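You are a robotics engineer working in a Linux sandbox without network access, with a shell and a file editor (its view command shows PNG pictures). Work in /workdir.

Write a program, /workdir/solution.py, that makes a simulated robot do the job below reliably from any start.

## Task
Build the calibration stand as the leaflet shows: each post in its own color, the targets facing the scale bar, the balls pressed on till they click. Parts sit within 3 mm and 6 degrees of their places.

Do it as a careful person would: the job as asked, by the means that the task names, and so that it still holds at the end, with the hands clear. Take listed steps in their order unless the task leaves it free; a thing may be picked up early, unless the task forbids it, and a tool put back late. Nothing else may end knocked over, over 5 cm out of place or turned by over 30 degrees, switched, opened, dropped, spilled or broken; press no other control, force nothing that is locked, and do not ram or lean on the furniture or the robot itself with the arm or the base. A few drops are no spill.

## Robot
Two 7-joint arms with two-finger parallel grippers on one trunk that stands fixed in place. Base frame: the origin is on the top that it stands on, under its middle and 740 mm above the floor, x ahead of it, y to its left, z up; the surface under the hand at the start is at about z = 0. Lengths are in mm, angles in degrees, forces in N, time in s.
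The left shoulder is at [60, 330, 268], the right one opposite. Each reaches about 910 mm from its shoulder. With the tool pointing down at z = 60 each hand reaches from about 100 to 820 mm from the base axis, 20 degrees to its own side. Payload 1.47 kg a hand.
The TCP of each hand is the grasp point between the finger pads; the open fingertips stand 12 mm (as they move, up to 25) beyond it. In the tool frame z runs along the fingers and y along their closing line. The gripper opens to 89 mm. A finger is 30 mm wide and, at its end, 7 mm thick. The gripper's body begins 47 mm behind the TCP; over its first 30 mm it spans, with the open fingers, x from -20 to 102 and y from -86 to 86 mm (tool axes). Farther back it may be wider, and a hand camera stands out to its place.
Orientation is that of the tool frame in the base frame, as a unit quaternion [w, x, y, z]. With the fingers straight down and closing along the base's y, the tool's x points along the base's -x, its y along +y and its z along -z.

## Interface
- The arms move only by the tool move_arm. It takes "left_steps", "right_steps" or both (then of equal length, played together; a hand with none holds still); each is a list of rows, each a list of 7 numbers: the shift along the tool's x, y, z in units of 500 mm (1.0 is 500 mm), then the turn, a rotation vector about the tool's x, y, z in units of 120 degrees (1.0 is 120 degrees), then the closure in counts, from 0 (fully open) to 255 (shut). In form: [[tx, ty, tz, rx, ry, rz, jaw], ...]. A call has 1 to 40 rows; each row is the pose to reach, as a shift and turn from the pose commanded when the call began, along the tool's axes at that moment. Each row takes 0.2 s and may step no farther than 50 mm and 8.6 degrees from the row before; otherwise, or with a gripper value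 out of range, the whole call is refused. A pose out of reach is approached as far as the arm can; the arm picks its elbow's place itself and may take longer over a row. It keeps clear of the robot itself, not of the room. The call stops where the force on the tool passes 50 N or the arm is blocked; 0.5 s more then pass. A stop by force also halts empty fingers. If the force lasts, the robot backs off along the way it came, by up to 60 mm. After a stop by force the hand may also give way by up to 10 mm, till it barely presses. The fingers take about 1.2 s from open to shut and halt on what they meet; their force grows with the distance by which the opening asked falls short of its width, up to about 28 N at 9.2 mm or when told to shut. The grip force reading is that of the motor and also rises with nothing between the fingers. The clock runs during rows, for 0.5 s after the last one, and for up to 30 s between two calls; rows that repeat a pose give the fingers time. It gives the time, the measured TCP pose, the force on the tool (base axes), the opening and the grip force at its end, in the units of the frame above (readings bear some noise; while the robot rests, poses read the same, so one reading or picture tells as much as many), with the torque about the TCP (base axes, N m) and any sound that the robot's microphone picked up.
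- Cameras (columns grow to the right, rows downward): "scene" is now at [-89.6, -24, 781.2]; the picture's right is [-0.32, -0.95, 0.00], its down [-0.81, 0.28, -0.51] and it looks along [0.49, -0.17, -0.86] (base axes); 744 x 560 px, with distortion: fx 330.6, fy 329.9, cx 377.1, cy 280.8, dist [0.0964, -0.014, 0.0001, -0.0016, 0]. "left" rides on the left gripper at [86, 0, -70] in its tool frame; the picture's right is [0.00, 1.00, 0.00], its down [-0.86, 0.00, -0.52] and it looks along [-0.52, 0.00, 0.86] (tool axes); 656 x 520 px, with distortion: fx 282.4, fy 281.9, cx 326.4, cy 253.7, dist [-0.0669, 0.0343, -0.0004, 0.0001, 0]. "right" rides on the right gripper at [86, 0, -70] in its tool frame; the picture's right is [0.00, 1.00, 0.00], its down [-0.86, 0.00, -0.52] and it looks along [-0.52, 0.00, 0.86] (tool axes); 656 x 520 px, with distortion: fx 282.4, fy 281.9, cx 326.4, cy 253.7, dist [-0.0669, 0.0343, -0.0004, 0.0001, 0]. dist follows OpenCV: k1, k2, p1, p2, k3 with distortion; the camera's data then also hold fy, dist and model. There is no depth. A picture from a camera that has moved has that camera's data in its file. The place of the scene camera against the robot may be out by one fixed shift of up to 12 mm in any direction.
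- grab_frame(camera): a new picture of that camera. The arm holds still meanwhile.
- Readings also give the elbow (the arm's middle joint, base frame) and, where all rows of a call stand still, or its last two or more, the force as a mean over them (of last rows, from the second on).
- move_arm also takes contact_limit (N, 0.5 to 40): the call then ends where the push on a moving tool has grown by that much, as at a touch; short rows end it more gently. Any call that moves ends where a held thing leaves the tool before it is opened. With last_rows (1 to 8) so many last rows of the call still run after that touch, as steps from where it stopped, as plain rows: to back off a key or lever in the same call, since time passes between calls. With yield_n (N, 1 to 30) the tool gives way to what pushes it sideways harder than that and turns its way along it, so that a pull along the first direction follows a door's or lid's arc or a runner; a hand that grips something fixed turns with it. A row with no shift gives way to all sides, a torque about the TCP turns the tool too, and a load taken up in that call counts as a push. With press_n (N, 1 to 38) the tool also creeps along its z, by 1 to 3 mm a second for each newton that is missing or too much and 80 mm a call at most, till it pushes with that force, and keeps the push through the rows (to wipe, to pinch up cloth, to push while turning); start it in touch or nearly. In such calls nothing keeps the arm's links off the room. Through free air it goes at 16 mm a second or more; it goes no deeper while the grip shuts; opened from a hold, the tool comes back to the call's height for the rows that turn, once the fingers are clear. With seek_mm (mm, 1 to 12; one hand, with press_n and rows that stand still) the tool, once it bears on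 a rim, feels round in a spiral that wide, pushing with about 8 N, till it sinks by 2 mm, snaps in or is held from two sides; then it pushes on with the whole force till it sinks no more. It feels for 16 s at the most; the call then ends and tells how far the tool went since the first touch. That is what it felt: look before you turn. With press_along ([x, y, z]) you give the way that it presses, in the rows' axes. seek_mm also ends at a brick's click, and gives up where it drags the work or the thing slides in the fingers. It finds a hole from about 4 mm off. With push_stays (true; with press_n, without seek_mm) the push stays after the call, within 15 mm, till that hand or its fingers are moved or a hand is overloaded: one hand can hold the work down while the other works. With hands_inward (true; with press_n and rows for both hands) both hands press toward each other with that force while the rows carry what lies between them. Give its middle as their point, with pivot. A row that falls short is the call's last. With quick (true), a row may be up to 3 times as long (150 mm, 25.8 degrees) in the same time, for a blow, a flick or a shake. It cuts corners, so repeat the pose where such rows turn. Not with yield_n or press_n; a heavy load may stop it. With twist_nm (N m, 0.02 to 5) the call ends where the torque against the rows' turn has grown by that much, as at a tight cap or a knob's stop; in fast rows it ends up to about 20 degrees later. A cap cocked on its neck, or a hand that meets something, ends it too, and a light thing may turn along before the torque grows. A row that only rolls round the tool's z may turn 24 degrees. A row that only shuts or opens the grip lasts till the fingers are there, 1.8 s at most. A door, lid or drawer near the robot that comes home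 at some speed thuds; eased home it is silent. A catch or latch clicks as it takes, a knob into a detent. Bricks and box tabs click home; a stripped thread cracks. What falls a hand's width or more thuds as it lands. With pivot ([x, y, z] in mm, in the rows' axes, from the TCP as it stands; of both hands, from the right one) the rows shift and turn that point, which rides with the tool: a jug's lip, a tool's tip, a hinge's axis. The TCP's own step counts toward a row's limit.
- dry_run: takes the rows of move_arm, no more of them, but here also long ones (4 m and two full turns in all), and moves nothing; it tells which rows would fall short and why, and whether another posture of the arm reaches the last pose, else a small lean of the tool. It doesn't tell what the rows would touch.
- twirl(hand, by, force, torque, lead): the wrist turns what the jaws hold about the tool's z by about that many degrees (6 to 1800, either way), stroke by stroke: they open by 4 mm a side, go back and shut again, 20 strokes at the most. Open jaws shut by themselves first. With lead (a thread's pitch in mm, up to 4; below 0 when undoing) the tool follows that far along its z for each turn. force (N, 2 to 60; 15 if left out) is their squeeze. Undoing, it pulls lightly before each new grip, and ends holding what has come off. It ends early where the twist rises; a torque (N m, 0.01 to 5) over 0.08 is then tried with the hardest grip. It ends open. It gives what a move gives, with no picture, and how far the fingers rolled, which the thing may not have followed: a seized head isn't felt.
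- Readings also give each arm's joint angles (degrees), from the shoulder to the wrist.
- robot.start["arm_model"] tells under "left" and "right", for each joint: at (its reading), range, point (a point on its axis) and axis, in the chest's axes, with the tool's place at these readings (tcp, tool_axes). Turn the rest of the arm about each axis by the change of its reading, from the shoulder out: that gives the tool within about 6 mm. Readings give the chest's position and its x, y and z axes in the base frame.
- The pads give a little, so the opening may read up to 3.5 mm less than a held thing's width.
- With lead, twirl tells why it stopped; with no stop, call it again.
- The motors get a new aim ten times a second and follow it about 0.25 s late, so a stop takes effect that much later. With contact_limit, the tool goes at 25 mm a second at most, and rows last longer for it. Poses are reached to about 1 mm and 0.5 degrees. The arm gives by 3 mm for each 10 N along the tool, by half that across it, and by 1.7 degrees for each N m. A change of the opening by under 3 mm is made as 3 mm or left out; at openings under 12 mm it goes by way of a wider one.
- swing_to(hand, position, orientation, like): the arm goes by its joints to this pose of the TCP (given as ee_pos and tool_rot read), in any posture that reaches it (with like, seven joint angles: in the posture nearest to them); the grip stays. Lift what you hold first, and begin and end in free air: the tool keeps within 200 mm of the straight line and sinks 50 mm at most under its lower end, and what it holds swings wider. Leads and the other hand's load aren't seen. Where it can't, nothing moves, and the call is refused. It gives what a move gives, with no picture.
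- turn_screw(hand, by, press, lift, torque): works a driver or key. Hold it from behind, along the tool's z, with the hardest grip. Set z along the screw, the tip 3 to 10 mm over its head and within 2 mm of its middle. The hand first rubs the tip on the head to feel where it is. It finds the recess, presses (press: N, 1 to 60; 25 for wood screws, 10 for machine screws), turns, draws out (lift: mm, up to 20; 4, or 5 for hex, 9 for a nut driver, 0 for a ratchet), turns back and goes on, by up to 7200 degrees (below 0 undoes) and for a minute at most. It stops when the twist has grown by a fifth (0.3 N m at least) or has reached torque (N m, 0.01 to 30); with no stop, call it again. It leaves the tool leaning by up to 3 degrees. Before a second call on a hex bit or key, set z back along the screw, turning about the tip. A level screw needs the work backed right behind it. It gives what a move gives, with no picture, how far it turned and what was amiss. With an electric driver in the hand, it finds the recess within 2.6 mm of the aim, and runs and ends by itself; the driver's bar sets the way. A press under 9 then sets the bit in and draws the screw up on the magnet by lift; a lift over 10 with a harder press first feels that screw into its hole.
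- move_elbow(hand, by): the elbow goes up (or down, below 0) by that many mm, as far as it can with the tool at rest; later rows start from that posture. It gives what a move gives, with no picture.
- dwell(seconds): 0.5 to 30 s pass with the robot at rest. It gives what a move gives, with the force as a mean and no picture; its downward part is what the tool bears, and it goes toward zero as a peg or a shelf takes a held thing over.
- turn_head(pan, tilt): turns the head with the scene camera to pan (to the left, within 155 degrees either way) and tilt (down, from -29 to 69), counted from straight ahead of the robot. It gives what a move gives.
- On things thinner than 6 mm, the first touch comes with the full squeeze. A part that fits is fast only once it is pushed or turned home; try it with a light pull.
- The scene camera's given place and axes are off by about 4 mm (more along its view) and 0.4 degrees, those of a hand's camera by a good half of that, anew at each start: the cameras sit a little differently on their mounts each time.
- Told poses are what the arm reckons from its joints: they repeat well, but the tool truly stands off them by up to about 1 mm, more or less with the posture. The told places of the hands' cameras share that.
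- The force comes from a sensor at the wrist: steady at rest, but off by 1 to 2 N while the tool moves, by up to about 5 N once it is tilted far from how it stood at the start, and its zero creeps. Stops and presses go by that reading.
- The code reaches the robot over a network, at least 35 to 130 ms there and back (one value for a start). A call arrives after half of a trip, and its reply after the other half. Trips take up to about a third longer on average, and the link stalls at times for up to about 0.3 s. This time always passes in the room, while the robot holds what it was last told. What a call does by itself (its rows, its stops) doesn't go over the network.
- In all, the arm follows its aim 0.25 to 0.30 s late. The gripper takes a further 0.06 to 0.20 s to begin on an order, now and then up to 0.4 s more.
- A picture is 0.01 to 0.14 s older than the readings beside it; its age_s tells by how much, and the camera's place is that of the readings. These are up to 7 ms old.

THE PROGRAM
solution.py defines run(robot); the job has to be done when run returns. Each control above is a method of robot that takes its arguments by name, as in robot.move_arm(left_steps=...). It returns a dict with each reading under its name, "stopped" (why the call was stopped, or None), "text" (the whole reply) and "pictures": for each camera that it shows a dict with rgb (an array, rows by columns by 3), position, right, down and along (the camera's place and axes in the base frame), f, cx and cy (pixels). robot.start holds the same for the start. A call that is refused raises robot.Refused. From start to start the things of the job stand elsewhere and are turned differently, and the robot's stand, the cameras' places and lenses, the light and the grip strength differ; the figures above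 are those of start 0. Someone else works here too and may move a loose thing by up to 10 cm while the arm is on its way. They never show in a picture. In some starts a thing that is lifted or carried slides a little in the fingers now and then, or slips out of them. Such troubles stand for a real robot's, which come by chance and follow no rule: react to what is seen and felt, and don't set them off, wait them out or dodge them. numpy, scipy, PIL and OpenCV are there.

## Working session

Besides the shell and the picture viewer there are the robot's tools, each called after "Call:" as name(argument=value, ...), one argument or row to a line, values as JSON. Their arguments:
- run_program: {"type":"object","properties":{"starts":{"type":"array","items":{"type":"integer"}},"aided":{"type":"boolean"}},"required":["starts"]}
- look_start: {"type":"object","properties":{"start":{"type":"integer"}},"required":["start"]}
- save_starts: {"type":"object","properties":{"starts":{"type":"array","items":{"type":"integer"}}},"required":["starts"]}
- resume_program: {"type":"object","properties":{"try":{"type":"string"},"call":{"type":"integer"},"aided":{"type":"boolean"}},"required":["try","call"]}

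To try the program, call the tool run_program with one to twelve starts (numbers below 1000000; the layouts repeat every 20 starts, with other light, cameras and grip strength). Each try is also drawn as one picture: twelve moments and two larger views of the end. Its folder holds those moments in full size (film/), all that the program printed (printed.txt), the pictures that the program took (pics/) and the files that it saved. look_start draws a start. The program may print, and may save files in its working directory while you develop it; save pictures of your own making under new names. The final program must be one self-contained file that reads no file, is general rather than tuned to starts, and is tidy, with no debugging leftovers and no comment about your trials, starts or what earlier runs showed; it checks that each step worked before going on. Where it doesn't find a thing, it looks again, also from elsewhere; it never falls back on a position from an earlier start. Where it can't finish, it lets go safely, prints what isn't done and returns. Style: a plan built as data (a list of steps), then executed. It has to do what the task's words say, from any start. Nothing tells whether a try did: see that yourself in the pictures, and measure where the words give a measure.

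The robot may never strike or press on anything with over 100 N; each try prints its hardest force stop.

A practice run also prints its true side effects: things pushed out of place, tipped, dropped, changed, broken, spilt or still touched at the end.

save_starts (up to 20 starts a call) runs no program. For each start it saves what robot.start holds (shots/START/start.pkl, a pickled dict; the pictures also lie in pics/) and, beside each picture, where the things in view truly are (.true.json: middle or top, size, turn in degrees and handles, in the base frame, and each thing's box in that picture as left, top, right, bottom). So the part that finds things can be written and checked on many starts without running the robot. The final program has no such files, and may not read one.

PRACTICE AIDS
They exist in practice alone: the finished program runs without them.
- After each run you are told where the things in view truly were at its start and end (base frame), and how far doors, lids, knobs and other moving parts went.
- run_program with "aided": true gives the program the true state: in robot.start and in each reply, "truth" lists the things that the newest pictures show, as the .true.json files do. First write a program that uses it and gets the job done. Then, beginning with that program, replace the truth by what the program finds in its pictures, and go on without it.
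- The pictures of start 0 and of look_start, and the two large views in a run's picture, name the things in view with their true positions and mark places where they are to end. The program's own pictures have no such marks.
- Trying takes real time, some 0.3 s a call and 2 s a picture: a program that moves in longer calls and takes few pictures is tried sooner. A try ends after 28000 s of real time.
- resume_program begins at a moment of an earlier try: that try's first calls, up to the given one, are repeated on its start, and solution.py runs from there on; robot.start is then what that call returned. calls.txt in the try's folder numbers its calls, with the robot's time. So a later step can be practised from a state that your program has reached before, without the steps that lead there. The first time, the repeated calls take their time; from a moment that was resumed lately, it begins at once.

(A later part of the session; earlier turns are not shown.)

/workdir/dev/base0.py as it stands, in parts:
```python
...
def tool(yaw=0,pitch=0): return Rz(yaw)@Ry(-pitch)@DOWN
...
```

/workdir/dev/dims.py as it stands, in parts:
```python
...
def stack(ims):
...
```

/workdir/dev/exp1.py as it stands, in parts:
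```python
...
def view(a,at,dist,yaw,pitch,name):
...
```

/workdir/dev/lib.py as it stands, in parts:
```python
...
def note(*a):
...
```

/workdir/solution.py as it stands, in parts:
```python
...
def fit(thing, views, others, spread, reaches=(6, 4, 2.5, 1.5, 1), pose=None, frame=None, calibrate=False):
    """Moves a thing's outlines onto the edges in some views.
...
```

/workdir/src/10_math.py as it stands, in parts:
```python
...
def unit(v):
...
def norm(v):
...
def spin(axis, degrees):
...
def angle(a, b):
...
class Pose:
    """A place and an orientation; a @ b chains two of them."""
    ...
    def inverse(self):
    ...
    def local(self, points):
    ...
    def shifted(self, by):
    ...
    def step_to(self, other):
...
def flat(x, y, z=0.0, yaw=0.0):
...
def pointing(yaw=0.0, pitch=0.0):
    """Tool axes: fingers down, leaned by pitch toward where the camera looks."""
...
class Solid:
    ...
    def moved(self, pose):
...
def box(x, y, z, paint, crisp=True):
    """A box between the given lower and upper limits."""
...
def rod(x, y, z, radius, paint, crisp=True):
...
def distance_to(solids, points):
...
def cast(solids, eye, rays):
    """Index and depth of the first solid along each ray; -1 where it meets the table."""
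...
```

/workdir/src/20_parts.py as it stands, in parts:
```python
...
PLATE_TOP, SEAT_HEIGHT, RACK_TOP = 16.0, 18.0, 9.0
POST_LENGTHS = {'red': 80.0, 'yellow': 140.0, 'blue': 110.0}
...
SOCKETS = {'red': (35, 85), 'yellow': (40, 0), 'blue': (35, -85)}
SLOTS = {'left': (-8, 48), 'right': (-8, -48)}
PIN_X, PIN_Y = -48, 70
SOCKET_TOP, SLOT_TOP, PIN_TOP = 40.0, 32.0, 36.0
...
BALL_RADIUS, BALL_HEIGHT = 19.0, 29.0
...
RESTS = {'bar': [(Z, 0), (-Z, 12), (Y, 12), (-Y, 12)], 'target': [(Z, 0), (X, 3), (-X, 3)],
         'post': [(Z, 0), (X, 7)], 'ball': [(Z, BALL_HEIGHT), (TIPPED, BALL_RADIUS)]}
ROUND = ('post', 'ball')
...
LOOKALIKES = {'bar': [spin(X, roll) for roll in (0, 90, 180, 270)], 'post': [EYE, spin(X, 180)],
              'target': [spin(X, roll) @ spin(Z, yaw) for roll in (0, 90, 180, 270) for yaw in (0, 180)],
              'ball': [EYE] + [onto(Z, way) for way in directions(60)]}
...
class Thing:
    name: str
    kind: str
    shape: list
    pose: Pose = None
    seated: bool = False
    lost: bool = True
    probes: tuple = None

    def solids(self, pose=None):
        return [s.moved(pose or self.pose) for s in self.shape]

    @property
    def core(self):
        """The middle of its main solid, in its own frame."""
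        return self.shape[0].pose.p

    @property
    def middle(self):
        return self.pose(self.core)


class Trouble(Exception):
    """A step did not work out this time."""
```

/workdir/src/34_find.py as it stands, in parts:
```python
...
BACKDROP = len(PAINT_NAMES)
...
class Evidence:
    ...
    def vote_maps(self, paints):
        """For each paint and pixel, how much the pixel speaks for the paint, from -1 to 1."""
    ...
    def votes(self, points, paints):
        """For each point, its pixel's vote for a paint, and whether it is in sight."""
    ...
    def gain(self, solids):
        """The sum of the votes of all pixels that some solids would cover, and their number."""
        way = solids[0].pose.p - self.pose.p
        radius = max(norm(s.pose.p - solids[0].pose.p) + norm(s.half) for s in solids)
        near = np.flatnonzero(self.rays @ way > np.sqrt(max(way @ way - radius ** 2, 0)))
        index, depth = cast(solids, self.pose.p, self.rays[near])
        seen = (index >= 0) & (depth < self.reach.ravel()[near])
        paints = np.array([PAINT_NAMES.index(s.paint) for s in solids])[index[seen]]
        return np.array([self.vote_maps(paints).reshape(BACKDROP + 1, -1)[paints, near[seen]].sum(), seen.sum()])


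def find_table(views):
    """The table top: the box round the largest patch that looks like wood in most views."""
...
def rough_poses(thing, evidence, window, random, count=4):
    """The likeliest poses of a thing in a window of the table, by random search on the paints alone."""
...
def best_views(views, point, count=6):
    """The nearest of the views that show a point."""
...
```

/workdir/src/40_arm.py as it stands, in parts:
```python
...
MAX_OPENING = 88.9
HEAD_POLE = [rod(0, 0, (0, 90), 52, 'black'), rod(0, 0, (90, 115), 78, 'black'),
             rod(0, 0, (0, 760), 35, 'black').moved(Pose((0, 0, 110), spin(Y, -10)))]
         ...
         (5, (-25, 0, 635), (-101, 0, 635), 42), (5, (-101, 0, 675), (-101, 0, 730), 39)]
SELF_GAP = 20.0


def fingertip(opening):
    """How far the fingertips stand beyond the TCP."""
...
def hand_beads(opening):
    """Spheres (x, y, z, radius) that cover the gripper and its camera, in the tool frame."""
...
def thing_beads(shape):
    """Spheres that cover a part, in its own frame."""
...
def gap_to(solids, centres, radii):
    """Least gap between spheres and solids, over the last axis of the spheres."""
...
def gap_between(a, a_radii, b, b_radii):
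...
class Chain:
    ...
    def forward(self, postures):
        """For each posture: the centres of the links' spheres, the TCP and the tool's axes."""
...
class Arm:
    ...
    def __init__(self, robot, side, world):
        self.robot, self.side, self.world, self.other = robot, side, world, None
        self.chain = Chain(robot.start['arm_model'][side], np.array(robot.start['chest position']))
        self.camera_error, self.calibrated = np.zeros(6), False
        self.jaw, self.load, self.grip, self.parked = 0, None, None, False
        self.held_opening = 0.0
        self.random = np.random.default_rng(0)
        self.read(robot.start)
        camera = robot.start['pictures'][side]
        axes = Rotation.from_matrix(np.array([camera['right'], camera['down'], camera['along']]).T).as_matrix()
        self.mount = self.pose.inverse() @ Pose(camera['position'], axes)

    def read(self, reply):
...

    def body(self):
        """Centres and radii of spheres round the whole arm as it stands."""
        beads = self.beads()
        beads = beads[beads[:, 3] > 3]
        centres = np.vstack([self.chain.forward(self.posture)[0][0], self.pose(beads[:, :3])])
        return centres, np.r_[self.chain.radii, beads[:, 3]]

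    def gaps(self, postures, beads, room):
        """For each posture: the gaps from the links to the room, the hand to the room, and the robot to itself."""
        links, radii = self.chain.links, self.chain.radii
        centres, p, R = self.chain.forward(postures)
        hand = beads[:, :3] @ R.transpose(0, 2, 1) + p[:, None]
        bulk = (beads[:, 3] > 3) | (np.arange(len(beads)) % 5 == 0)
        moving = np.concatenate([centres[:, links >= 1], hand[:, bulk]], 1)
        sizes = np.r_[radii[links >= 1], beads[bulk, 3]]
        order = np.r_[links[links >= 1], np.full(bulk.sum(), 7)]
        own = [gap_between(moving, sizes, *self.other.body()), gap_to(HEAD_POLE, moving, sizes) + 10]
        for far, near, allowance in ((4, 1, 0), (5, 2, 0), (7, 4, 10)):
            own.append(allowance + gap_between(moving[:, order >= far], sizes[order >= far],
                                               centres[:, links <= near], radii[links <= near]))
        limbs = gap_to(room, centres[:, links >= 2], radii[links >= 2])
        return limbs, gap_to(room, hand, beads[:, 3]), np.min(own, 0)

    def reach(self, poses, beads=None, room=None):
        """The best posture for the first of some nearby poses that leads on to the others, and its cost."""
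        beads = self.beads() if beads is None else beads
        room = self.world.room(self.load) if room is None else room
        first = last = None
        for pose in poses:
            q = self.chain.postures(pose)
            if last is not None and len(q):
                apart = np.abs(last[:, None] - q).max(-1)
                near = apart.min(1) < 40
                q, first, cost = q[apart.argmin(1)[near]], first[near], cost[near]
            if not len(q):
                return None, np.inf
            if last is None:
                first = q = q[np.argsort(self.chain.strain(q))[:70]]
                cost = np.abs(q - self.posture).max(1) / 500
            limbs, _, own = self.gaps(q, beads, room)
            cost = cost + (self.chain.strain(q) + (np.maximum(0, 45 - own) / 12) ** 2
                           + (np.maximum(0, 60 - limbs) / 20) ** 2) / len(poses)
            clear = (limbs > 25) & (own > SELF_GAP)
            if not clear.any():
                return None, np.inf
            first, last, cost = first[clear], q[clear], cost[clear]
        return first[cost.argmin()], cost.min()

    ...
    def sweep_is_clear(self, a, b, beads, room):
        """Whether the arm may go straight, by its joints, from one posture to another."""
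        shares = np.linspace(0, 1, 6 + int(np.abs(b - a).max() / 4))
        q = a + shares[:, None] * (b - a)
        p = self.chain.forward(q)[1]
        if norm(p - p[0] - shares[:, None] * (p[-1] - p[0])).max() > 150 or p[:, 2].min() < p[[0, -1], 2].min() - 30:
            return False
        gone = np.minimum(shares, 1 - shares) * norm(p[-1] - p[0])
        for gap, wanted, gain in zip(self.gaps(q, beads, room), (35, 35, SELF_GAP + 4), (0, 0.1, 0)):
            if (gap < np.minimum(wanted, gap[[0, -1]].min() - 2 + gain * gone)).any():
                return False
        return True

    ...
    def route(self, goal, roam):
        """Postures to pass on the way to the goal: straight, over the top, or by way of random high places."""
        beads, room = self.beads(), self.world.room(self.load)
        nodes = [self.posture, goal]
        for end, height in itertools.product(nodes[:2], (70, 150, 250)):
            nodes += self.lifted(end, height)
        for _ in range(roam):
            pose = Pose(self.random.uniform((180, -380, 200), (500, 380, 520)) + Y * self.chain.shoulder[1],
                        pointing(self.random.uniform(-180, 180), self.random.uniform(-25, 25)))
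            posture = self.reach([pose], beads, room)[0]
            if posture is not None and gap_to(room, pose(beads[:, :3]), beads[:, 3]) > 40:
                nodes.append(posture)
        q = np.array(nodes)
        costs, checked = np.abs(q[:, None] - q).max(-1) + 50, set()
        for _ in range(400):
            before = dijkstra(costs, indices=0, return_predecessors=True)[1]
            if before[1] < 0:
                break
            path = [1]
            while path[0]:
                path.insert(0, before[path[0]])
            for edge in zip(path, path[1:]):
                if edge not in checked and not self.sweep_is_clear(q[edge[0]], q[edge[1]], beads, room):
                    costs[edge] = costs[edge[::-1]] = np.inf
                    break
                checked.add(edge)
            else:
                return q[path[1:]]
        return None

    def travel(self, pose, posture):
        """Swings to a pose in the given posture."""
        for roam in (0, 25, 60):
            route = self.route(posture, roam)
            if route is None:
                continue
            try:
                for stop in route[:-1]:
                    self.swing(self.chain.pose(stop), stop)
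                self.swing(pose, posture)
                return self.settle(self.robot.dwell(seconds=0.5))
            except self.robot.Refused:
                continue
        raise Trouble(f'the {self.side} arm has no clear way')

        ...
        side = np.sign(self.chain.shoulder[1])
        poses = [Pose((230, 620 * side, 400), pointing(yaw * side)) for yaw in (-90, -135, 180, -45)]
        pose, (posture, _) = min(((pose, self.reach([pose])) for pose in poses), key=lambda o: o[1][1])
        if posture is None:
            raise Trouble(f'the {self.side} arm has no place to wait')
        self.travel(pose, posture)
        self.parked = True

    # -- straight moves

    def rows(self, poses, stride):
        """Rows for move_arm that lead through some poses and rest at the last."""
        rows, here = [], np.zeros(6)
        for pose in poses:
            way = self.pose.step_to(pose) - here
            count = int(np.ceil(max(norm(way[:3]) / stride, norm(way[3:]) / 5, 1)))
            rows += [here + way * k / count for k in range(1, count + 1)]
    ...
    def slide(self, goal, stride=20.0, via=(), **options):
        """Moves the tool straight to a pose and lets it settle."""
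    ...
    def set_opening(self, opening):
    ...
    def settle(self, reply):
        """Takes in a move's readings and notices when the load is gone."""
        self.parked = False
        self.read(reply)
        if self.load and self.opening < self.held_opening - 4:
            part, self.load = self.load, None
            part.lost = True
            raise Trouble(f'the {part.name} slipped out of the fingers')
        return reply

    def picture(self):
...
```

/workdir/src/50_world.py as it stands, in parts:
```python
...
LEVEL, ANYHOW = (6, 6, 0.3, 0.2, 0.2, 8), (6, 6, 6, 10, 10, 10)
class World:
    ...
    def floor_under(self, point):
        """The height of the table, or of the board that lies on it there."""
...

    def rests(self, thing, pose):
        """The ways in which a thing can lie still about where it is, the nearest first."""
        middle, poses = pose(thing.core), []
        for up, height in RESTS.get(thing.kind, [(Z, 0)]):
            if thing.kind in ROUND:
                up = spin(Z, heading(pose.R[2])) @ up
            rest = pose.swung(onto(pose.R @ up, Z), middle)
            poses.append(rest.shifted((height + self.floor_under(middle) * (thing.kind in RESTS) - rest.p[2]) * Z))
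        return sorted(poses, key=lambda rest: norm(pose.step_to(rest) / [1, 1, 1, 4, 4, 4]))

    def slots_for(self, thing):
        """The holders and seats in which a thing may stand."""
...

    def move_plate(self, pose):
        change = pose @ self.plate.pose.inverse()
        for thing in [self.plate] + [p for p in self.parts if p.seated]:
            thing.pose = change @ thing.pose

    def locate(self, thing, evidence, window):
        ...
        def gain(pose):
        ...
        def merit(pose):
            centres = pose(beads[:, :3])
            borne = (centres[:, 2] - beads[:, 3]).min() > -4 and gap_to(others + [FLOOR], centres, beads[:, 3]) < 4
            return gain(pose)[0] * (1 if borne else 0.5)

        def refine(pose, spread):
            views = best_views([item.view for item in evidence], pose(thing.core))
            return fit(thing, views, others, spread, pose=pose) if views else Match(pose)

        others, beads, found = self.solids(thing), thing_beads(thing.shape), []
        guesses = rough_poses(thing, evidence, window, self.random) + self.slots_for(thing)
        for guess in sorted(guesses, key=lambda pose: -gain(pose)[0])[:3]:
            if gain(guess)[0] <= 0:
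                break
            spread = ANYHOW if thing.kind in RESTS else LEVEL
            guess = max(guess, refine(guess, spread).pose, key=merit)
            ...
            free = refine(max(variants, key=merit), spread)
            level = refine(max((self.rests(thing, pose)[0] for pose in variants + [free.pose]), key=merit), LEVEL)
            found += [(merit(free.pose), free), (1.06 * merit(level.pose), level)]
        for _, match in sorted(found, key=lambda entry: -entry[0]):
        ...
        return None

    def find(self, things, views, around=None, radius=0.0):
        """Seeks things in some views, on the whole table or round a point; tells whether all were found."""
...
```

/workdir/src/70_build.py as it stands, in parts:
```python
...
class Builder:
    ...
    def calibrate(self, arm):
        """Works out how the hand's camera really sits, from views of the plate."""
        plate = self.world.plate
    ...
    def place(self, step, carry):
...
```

```bash
cd /workdir && python3 - <<'EOF'
p='src/34_find.py'; s=open(p).read()
s=s.replace('''"""The sum of the votes of all pixels that some solids would cover, and their number."""''','''"""The votes of all pixels that some solids would cover: their balance, and their total either way."""''')
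s=s.replace('''        return np.array([self.vote_maps(paints).reshape(BACKDROP + 1, -1)[paints, near[seen]].sum(), seen.sum()])
''','''        votes = self.vote_maps(paints).reshape(BACKDROP + 1, -1)[paints, near[seen]]
        return np.array([votes.sum(), np.abs(votes).sum()])
''')
open(p,'w').write(s)
p='src/50_world.py'; s=open(p).read()
a=s.index("        others, beads, found ="); b=s.index("    def find(self")
s=s[:a]+'''        others, beads = self.solids(thing), thing_beads(thing.shape)
        spread, turns = ANYHOW if thing.kind in RESTS else LEVEL, LOOKALIKES.get(thing.kind, [EYE, spin(Z, 180)])
        guesses = rough_poses(thing, evidence, window, self.random)
        guesses += [pose for pose in self.slots_for(thing) if (np.ptp(np.c_[window, pose.p[:2]], axis=1) <= np.ptp(window, axis=1)).all()]
        for guess in sorted(guesses, key=merit, reverse=True)[:4]:
            if gain(guess)[0] <= 0:
                break
            guess = max(guess, refine(guess, spread).pose, key=merit)
            variants = [guess @ Pose(thing.core - R @ thing.core, R) for R in turns]
            free = refine(max(variants, key=merit), spread)
            level = refine(max((self.rests(thing, pose)[0] for pose in variants + [free.pose]), key=merit), LEVEL)
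            match = level if 1.08 * merit(level.pose) + 20 > merit(free.pose) else free
            balance, total = gain(match.pose)
            note('  candidate', thing, match, round(balance), round(balance / (total + 1), 2), 'level', round(merit(level.pose)), 'free', round(merit(free.pose)))
            if match.share > 0.45 and match.seen > 20 and balance > 0.35 * total + 15:
                return match.pose
        return None

'''+s[b:]
open(p,'w').write(s)

p='src/40_arm.py'; s=open(p).read()
s=s.replace('''SELF_GAP = 20.0
''','''SELF_GAP = 20.0
CARRY_STRIDE = 90.0
''')
s=s.replace('''        self.camera_error, self.calibrated = np.zeros(6), False
        self.jaw, self.load, self.grip, self.parked = 0, None, None, False
        self.held_opening = 0.0
''','''        self.camera_error, self.rest = np.zeros(6), None
        self.jaw, self.load, self.grip, self.held_opening = 0, None, None, 0.0
''')
s=s.replace('''    def body(self):
        """Centres and radii of spheres round the whole arm as it stands."""
        beads = self.beads()
        beads = beads[beads[:, 3] > 3]
        centres = np.vstack([self.chain.forward(self.posture)[0][0], self.pose(beads[:, :3])])
        return centres, np.r_[self.chain.radii, beads[:, 3]]

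    def gaps(self, postures, beads, room):
''','''    def body(self, posture=None):
        """Centres and radii of spheres round the whole arm, by default as it stands."""
        beads = self.beads()
        beads = beads[beads[:, 3] > 3]
        centres, p, R = (a[0] for a in self.chain.forward(self.posture if posture is None else posture))
        return np.vstack([centres, beads[:, :3] @ R.T + p]), np.r_[self.chain.radii, beads[:, 3]]

    def gaps(self, postures, beads, room, other):
''')
s=s.replace("gap_between(moving, sizes, *self.other.body())","gap_between(moving, sizes, *other)")
s=s.replace('''        """The best posture for the first of some nearby poses that leads on to the others, and its cost."""
''','''        """The best posture for the first of some nearby poses that leads on to the others, and its cost.

        The other arm is taken to be at its resting place.
        """
''')
s=s.replace("        first = last = None\n","        first, last, other = None, None, self.other.body(self.other.rest)\n")
s=s.replace("limbs, _, own = self.gaps(q, beads, room)","limbs, _, own = self.gaps(q, beads, room, other)")
s=s.replace("""        for gap, wanted, gain in zip(self.gaps(q, beads, room), (35, 35, SELF_GAP + 4), (0, 0.1, 0)):""",
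"""        for gap, wanted, gain in zip(self.gaps(q, beads, room, self.other.body()), (35, 35, SELF_GAP + 4), (0, 0.1, 0)):""")
s=s.replace("(70, 150, 250)","(35, 70, 120, 180, 260)")
a=s.index("    def travel("); b=s.index("    # -- straight moves")
s=s[:a]+'''    def follow(self, posture):
        """Swings to a posture by a clear route; with a load it goes in short, gentle swings."""
        for roam in (0, 25, 60):
            try:
                for stop in self.route(posture, roam):
                    length = norm(self.chain.pose(stop).p - self.pose.p)
                    for q in np.linspace(self.posture, stop, 2 + int(length / CARRY_STRIDE if self.load else 0))[1:]:
                        self.swing(q)
            except self.robot.Refused:
                continue
            if np.abs(self.posture - posture).max() < 1 or norm(self.pose.step_to(self.chain.pose(posture))) < 3:
                return self.settle(self.robot.dwell(seconds=0.5))
        raise Trouble(f'the {self.side} arm has no clear way')

    def swing(self, posture):
        pose = self.chain.pose(posture)
        *xyz, w = Rotation.from_matrix(pose.R).as_quat().tolist()
        reply = self.settle(self.robot.swing_to(hand=self.side, position=pose.p.tolist(), orientation=[w, *xyz],
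                                                like=posture.tolist()))
        if reply['stopped']:
            raise Trouble(f'the {self.side} arm was stopped on its way')

    def travel(self, posture):
        self.other.park()
        self.follow(posture)

    def park(self):
        """Takes the hand high and out to its own side."""
        if self.rest is None:
            side = np.sign(self.chain.shoulder[1])
            self.rest = min((self.reach([Pose((230, 620 * side, 400), pointing(yaw * side))])
                             for yaw in (-90, -135, 180, -45)), key=lambda option: option[1])[0]
            if self.rest is None:
                raise Trouble(f'the {self.side} arm has no place to wait')
        if norm(self.pose.p - self.chain.pose(self.rest).p) > 10:
            self.follow(self.rest)

'''+s[b:]
s=s.replace('''                return q[path[1:]]
        return None''','''                return q[path[1:]]
        return []''')
s=s.replace("        self.parked = False\n","")
open(p,'w').write(s)

p='src/20_parts.py'; s=open(p).read()
s=s.replace("    seated: bool = False\n","    seated: object = None\n")
open(p,'w').write(s)
EOF
cat > src/25_plan.py <<'EOF'


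# ---------------------------------------------------------------- the plan

@dataclass(eq=False)
class Step:
    """Put a part on its seat, given in the plate's frame, in one of some turns; it is guided over the last depth mm."""
    title: str
    part: str
    seat: Pose
    depth: float
    turns: tuple = (0,)
    onto: str = None

    def goals(self, plate):
        return [plate.pose @ self.seat @ flat(0, 0, 0, turn) for turn in self.turns]

    def offset(self, part, pose, plate):
        """How far a pose of the part is off the seat: the shift of its middle, and its turn."""
        goal = min(self.goals(plate), key=lambda goal: norm(goal.step_to(pose)[3:]))
        turn = angle(pose.R[:, 2], Z) if part.kind in ROUND else norm(goal.step_to(pose)[3:])
        return pose(part.core) - goal(part.core), turn


ANY_TURN = tuple(range(0, 360, 15))
PLAN = [Step('scale bar on its pins', 'scale bar', flat(PIN_X, 0, SEAT_HEIGHT, 90), PIN_TOP - SEAT_HEIGHT, (0, 180))]
PLAN += [Step(f'target in the {side} slot, facing the bar', 'target', flat(*SLOTS[side], SEAT_HEIGHT),
              SLOT_TOP - SEAT_HEIGHT) for side in ('right', 'left')]
PLAN += [Step(f'{colour} post in its socket', f'{colour} post', flat(*SOCKETS[colour], SEAT_HEIGHT),
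              SOCKET_TOP - SEAT_HEIGHT, ANY_TURN) for colour in ('yellow', 'blue', 'red')]
PLAN += [Step(f'ball pressed on the {colour} post', 'ball',
              flat(*SOCKETS[colour], SEAT_HEIGHT + POST_LENGTHS[colour] - TIP_LENGTH + BALL_HEIGHT),
              TIP_LENGTH, ANY_TURN, onto=f'{colour} post') for colour in ('red', 'blue', 'yellow')]
EOF
cat > src/60_grasp.py <<'EOF'


# ---------------------------------------------------------------- choosing how to carry a part

HOVER = 65.0
PITCHES = (0, -12, 12, -24, 24, -35, 35, -45, 45, -56, 56)


def holds(part):
    """Where a part can be held: the point, the closing axis (None if round), the width, the bite and a cost."""
    if part.kind == 'bar':
        return [((x, 0, 6), axis, width, 12, abs(x) / 25) for x in (0, -20, 20, -40, 40)
                for axis, width in ((Y, 24), (Z, 12))]
    if part.kind == 'target':
        return [((0, 0, 52), Y, 49.2, 14, 0), ((0, 0, 52), X, 6, 14, 3)]
    if part.kind == 'post':
        neck = 2 * part.core[2]
        return [((0, 0, z), None, 14, 18, (neck - 18 - z) / 25) for z in np.arange(neck - 18, 10, -25)]
    return [((0, 0, 0), None, 38, 13, 0)]


def closing_lines(part, axis):
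    if axis is not None:
        line = part.pose.R @ axis
        return [line, -line] if abs(line[2]) < 0.6 else []
    axis = part.pose.R[:, 2]
    if abs(axis[2]) > 0.95:
        return unit(np.cross(axis, spin(Z, np.arange(0, 360, 15)) @ X))
    return [unit(np.cross(axis, Z)) * side for side in (-1, 1)]


def lean_cost(degrees):
    return abs(degrees) / 20 + (degrees / 40) ** 2


@dataclass
class Grasp:
    """A pose of the tool; point is where the part is pinched, in the tool's frame."""
    tool: Pose
    point: np.ndarray
    width: float
    opening: float
    cost: float


def grasps(part, world):
    """Tool poses that close on a part from above, with the fingertips just clear of what it lies on."""
    for point, axis, width, bite, cost in holds(part):
        at, tip = part.pose(point), fingertip(width)
        allowed = at[2] - world.floor_under(at) - 1.7
        for line, pitch in itertools.product(closing_lines(part, axis), PITCHES):
            down = unit(line[2] * line - Z)
            R = np.c_[np.cross(line, down), line, down] @ spin(Y, -pitch)
            corner = np.array([15.5 * np.clip(pitch / 12, -1, 1), 0, tip])
            inward = np.array([0, 0, tip - bite]) - corner
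            deepest = np.clip(allowed / (R @ inward)[2], 0, 1)
            unseen_face = part.kind == 'target' and R[:, 0] @ part.pose.R[:, 0] > 0
            for play, depth, price in ((8, 1, 0), (4, 1, 1), (4, 0.5, 3)):
                contact = corner + inward * min(deepest, depth)
                yield Grasp(Pose(at - R @ contact, R), contact, width, width + 2 * play,
                            cost + price + lean_cost(pitch) + 2 * unseen_face)


def crowding(tool, beads, room):
    """The cost of how near the hand comes to things on its way down to a pose."""
    centres = tool(beads[:, :3]) + np.array([0, 12, 30, HOVER])[:, None, None] * Z
    near = [s for s in room if s.half.min() > 0.5 and s.distance(tool.p) < 260]
    gaps = np.array([(s.distance(centres) - beads[:, 3]).min() for s in near])
    return np.inf if gaps.min() < 0.8 else (np.maximum(0, 7 - gaps) ** 2).sum() / 12


@dataclass
class Carry:
    arm: Arm
    part: Thing
    grasp: Grasp
    goal: Pose
    cost: float


def plan_carry(arm, part, options, goals, lift):
    """The cheapest way for an arm to bring a part, by one of some grasps, to one of some goals.

    lift is how high above the goal it has to arrive.
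    """
    room, known = arm.world.room(part), {}

    def cost_at(tool, pose, opening, height):
        key = (opening, height, *np.round(tool.p), *np.round(tool.R.ravel(), 2))
        if key not in known:
            beads = hand_beads(opening)
            known[key] = crowding(tool, beads, room + part.solids(pose) * 0)
            if gap_to(part.solids(pose), tool(beads[:, :3]), beads[:, 3]) < 1:
                known[key] = np.inf
            if known[key] < np.inf:
                known[key] += arm.reach([tool.shifted(height * Z), tool], beads, room)[1]
        return known[key]

    pairs, axes = [], np.array([goal.R for goal in goals])
    for grasp in options:
        grip = part.pose.inverse() @ grasp.tool
        leans = angle(axes @ grip.R[:, 2], -Z)
        pairs += [(grasp.cost + lean_cost(lean), grasp, grip, goal) for lean, goal in zip(leans, goals) if lean < 60]
    best = None
    for cost, grasp, grip, goal in sorted(pairs, key=lambda pair: pair[0]):
        bound = best.cost if best else np.inf
        if cost > bound - 0.5 or (best and len(known) > 300):
            break
        cost += 0 if arm.load else cost_at(grasp.tool, part.pose, grasp.opening, HOVER)
        if cost < bound:
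            cost += cost_at(goal @ grip, goal, grasp.opening, lift)
        if cost < bound:
            best = Carry(arm, part, grasp, goal, cost)
    return best
EOF
sed -i 's/ + part.solids(pose) \* 0//' src/60_grasp.py
cat > src/65_look.py <<'EOF'


# ---------------------------------------------------------------- looking about

# Places of the right hand (x, y, z, yaw) from which its half of the table is seen; the left hand mirrors them.
SURVEY = [(330, -430, 400, -70), (330, -130, 400, 0), (430, -150, 420, 180), (430, -480, 420, 180)]
LOW_ZONE = box((-2000, 2000), (-2000, 2000), (0, 60), 'wood')


class Scout:
    """Takes the hands' cameras round the table and keeps the world up to date."""

    def __init__(self, world, arms):
        self.world, self.arms = world, arms
        self.views = []

    def arms_near(self, point):
        return sorted(self.arms, key=lambda arm: norm(arm.chain.shoulder - point))

    def look_from(self, arm, posture):
        arm.travel(posture)
        arm.set_opening(MAX_OPENING)
        self.views.append(arm.picture())
        return self.views[-1]

    def survey(self, turn=0):
        """Pictures of the whole table."""
        views = []
        for arm, (x, y, z, yaw) in itertools.product(self.arms, SURVEY):
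            side = -np.sign(arm.chain.shoulder[1])
            posture = arm.reach([Pose((x, side * y, z), pointing(side * yaw + turn))], hand_beads(MAX_OPENING))[0]
            if posture is not None:
                views.append(self.look_from(arm, posture))
        return views

    def look_at(self, point, distance, arms, earlier=()):
        """A picture of a point from a side that differs from those of earlier views, or None."""
        beads, room, solids = hand_beads(MAX_OPENING), self.world.room() + [LOW_ZONE], self.world.solids() + HEAD_POLE
        solids = [s for s in solids if s.distance(point) > 25]
        for farther, arm in itertools.product((1, 1.35), arms):
            options = []
            for yaw, pitch in itertools.product(range(0, 360, 30), (0, 15, -15)):
                R = pointing(yaw, pitch)
                way = R @ spin(Y, -22) @ Z
                eye = point - farther * distance * way
                pose = Pose(eye - R @ arm.mount.p, R)
                novelty = min([angle(way, point - view.pose.p) for view in earlier] + [45])
                if (novelty < 15 or gap_to(room, pose(beads[:, :3]), beads[:, 3]) < 25
                        or cast(solids, eye, way[None])[1][0] < farther * distance - 10):
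                    continue
                posture, cost = arm.reach([pose], beads)
                if posture is not None:
                    options.append((cost + abs(pitch) / 15 - novelty / 6, posture))
            if options:
                return self.look_from(arm, min(options, key=lambda option: option[0])[1])
        return None

    def look_round(self, point, distances, arms=None):
        views = []
        for distance in distances:
            views += filter(None, [self.look_at(point, distance, arms or self.arms_near(point), views)])
        return views

    def calibrate(self, arm):
        """Works out how the hand's camera really sits, from views of the plate."""
        plate = self.world.plate
        views = self.look_round(plate.middle, (300, 220, 220, 260), [arm])
        views += best_views([view for view in self.views if view.arm is arm and view not in views], plate.middle, 2)
        match = fit(plate, views, self.world.solids(plate), (5, 5, 0.01, 0.01, 0.01, 3), (8, 5, 3, 2, 1, 1),
                    calibrate=True)
        note('calibrate', arm.side, len(views), match, arm.camera_error)
        if match.share < 0.5:
            arm.camera_error = np.zeros(6)
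            raise Trouble('the plate is not where it seemed to be')
        plate.pose = match.pose

    def get_bearings(self):
        """Finds the table and the fixtures, calibrates both cameras, and finds the parts."""
        world = self.world
        for arm in self.arms:
            arm.slide(arm.pose.shifted(max(0, 340 - arm.pose.p[2]) * Z), 40, contact_limit=15)
        self.views = []
        for turn in (0, 40, -40):
            self.survey(turn)
            world.table = find_table(self.views)
            world.find(world.fixtures, self.views)
            if not (world.plate.lost or world.leaflet.lost or world.rack.lost):
                break
        if world.plate.lost:
            raise Trouble('the plate is nowhere to be seen')
        if not (world.leaflet.lost or world.rack.lost):
            world.unseen = [box((-60, 60), (-90, 90), (0, 150), 'wood').moved(world.rack.pose)]
        for arm in self.arms[::-1]:
            self.calibrate(arm)
        for thing in world.fixtures:
            views = [] if thing.lost or thing is world.plate else best_views(self.views, thing.middle)
            if views:
                thing.pose = fit(thing, views, world.solids(thing), LEVEL).pose
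        world.find(world.parts, self.views)
        for part in world.parts:
            if not part.lost:
                self.inspect(part)
        world.face_rack()
        world.unseen = []

    def inspect(self, thing):
        """Has a close look at a thing from two sides; tells whether it is really there."""
        point = thing.middle
        close = [view for view in best_views(self.views, point, 4) if norm(view.pose.p - point) < 300]
        for _ in range(2):
            if max([angle(a.pose.p - point, b.pose.p - point) for a in close for b in close] + [0]) < 35:
                close += filter(None, [self.look_at(point, 200, self.arms_near(point), close)])
        views = close if len(close) > 1 else best_views(self.views, point)
        return self.world.find([thing], views, point, 40)

    def search(self, thing):
        """Finds a thing again: first round where it was last seen, then all over the table."""
        world = self.world
        if thing.pose:
            point = np.r_[thing.middle[:2], 20]
            if world.find([thing], self.look_round(point, (330, 330)), point, 260) and self.inspect(thing):
                return
        for turn in (0, 40, -40):
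            views = self.survey(turn)
            if world.find([thing], self.views[-2 * len(views):]) and self.inspect(thing):
                return
        raise Trouble(f'the {thing.name} is nowhere to be seen')
EOF
python3 - <<'EOF'
p='/workdir/src/50_world.py'; s=open(p).read()
s=s.replace('''    def move_plate(self''','''    def face_rack(self):
        """The rack looks alike from both ends; the posts in it tell which end is which."""
        posts = [part.pose.p for part in self.parts if part.kind == 'post' and not part.lost]
        if posts and not self.rack.lost and np.median(self.rack.pose.local(posts)[:, 0]) < 0:
            self.rack.pose = self.rack.pose @ flat(0, 0, 0, 180)

    def free_spots(self, part, count=4):
        """Places on the table with room all round, not far from a part and the plate."""
        grid = np.stack(np.meshgrid(np.arange(200, 560, 20), np.arange(-600, 601, 20), [10]), -1).reshape(-1, 3)
        bases = [rod(60, y, (0, 300), 110, 'white') for y in (-330, 330)]
        space = distance_to(self.solids(part) + HEAD_POLE + bases, grid)
        cost = norm(grid - part.middle) + norm(grid - self.plate.middle) - 12 * np.minimum(space, 140)
        spots = []
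        for spot in grid[np.argsort(cost)]:
            if len(spots) < count and self.table.distance(spot - 40 * Z) < 1 and all(norm(spot - s) > 120 for s in spots):
                spots.append(spot)
        return spots

    def lay_downs(self, part):
        """Poses in which a part can be left on free spots of the table."""
        return [self.rests(part, Pose(spot - R @ part.core, R))[0] for spot in self.free_spots(part)
                for up, _ in RESTS[part.kind] for R in spin(Z, np.arange(0, 360, 30)) @ onto(up, Z)]

    def move_plate(self''')
s=s.replace('''        return sorted(poses, key=lambda rest: norm(pose.step_to(rest) / [1, 1, 1, 4, 4, 4]))''','''        return min(poses, key=lambda rest: norm(pose.step_to(rest) / [1, 1, 1, 4, 4, 4]))''')
s=s.replace('''    def rests(self, thing, pose):
        """The ways in which a thing can lie still about where it is, the nearest first."""''','''    def settled(self, thing, pose):
        """The nearest pose in which a thing lies still on what is under it."""''')
s=s.replace("self.rests(part, Pose(spot - R @ part.core, R))[0]","self.settled(part, Pose(spot - R @ part.core, R))").replace("self.rests(thing, pose)[0]","self.settled(thing, pose)")
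s=s.replace("(np.ptp(np.c_[window, pose.p[:2]], axis=1) <= np.ptp(window, axis=1)).all()]","(np.clip(pose.p[:2], *window.T) == pose.p[:2]).all()]")
open(p,'w').write(s)
EOF
```

```text
(no output)
```

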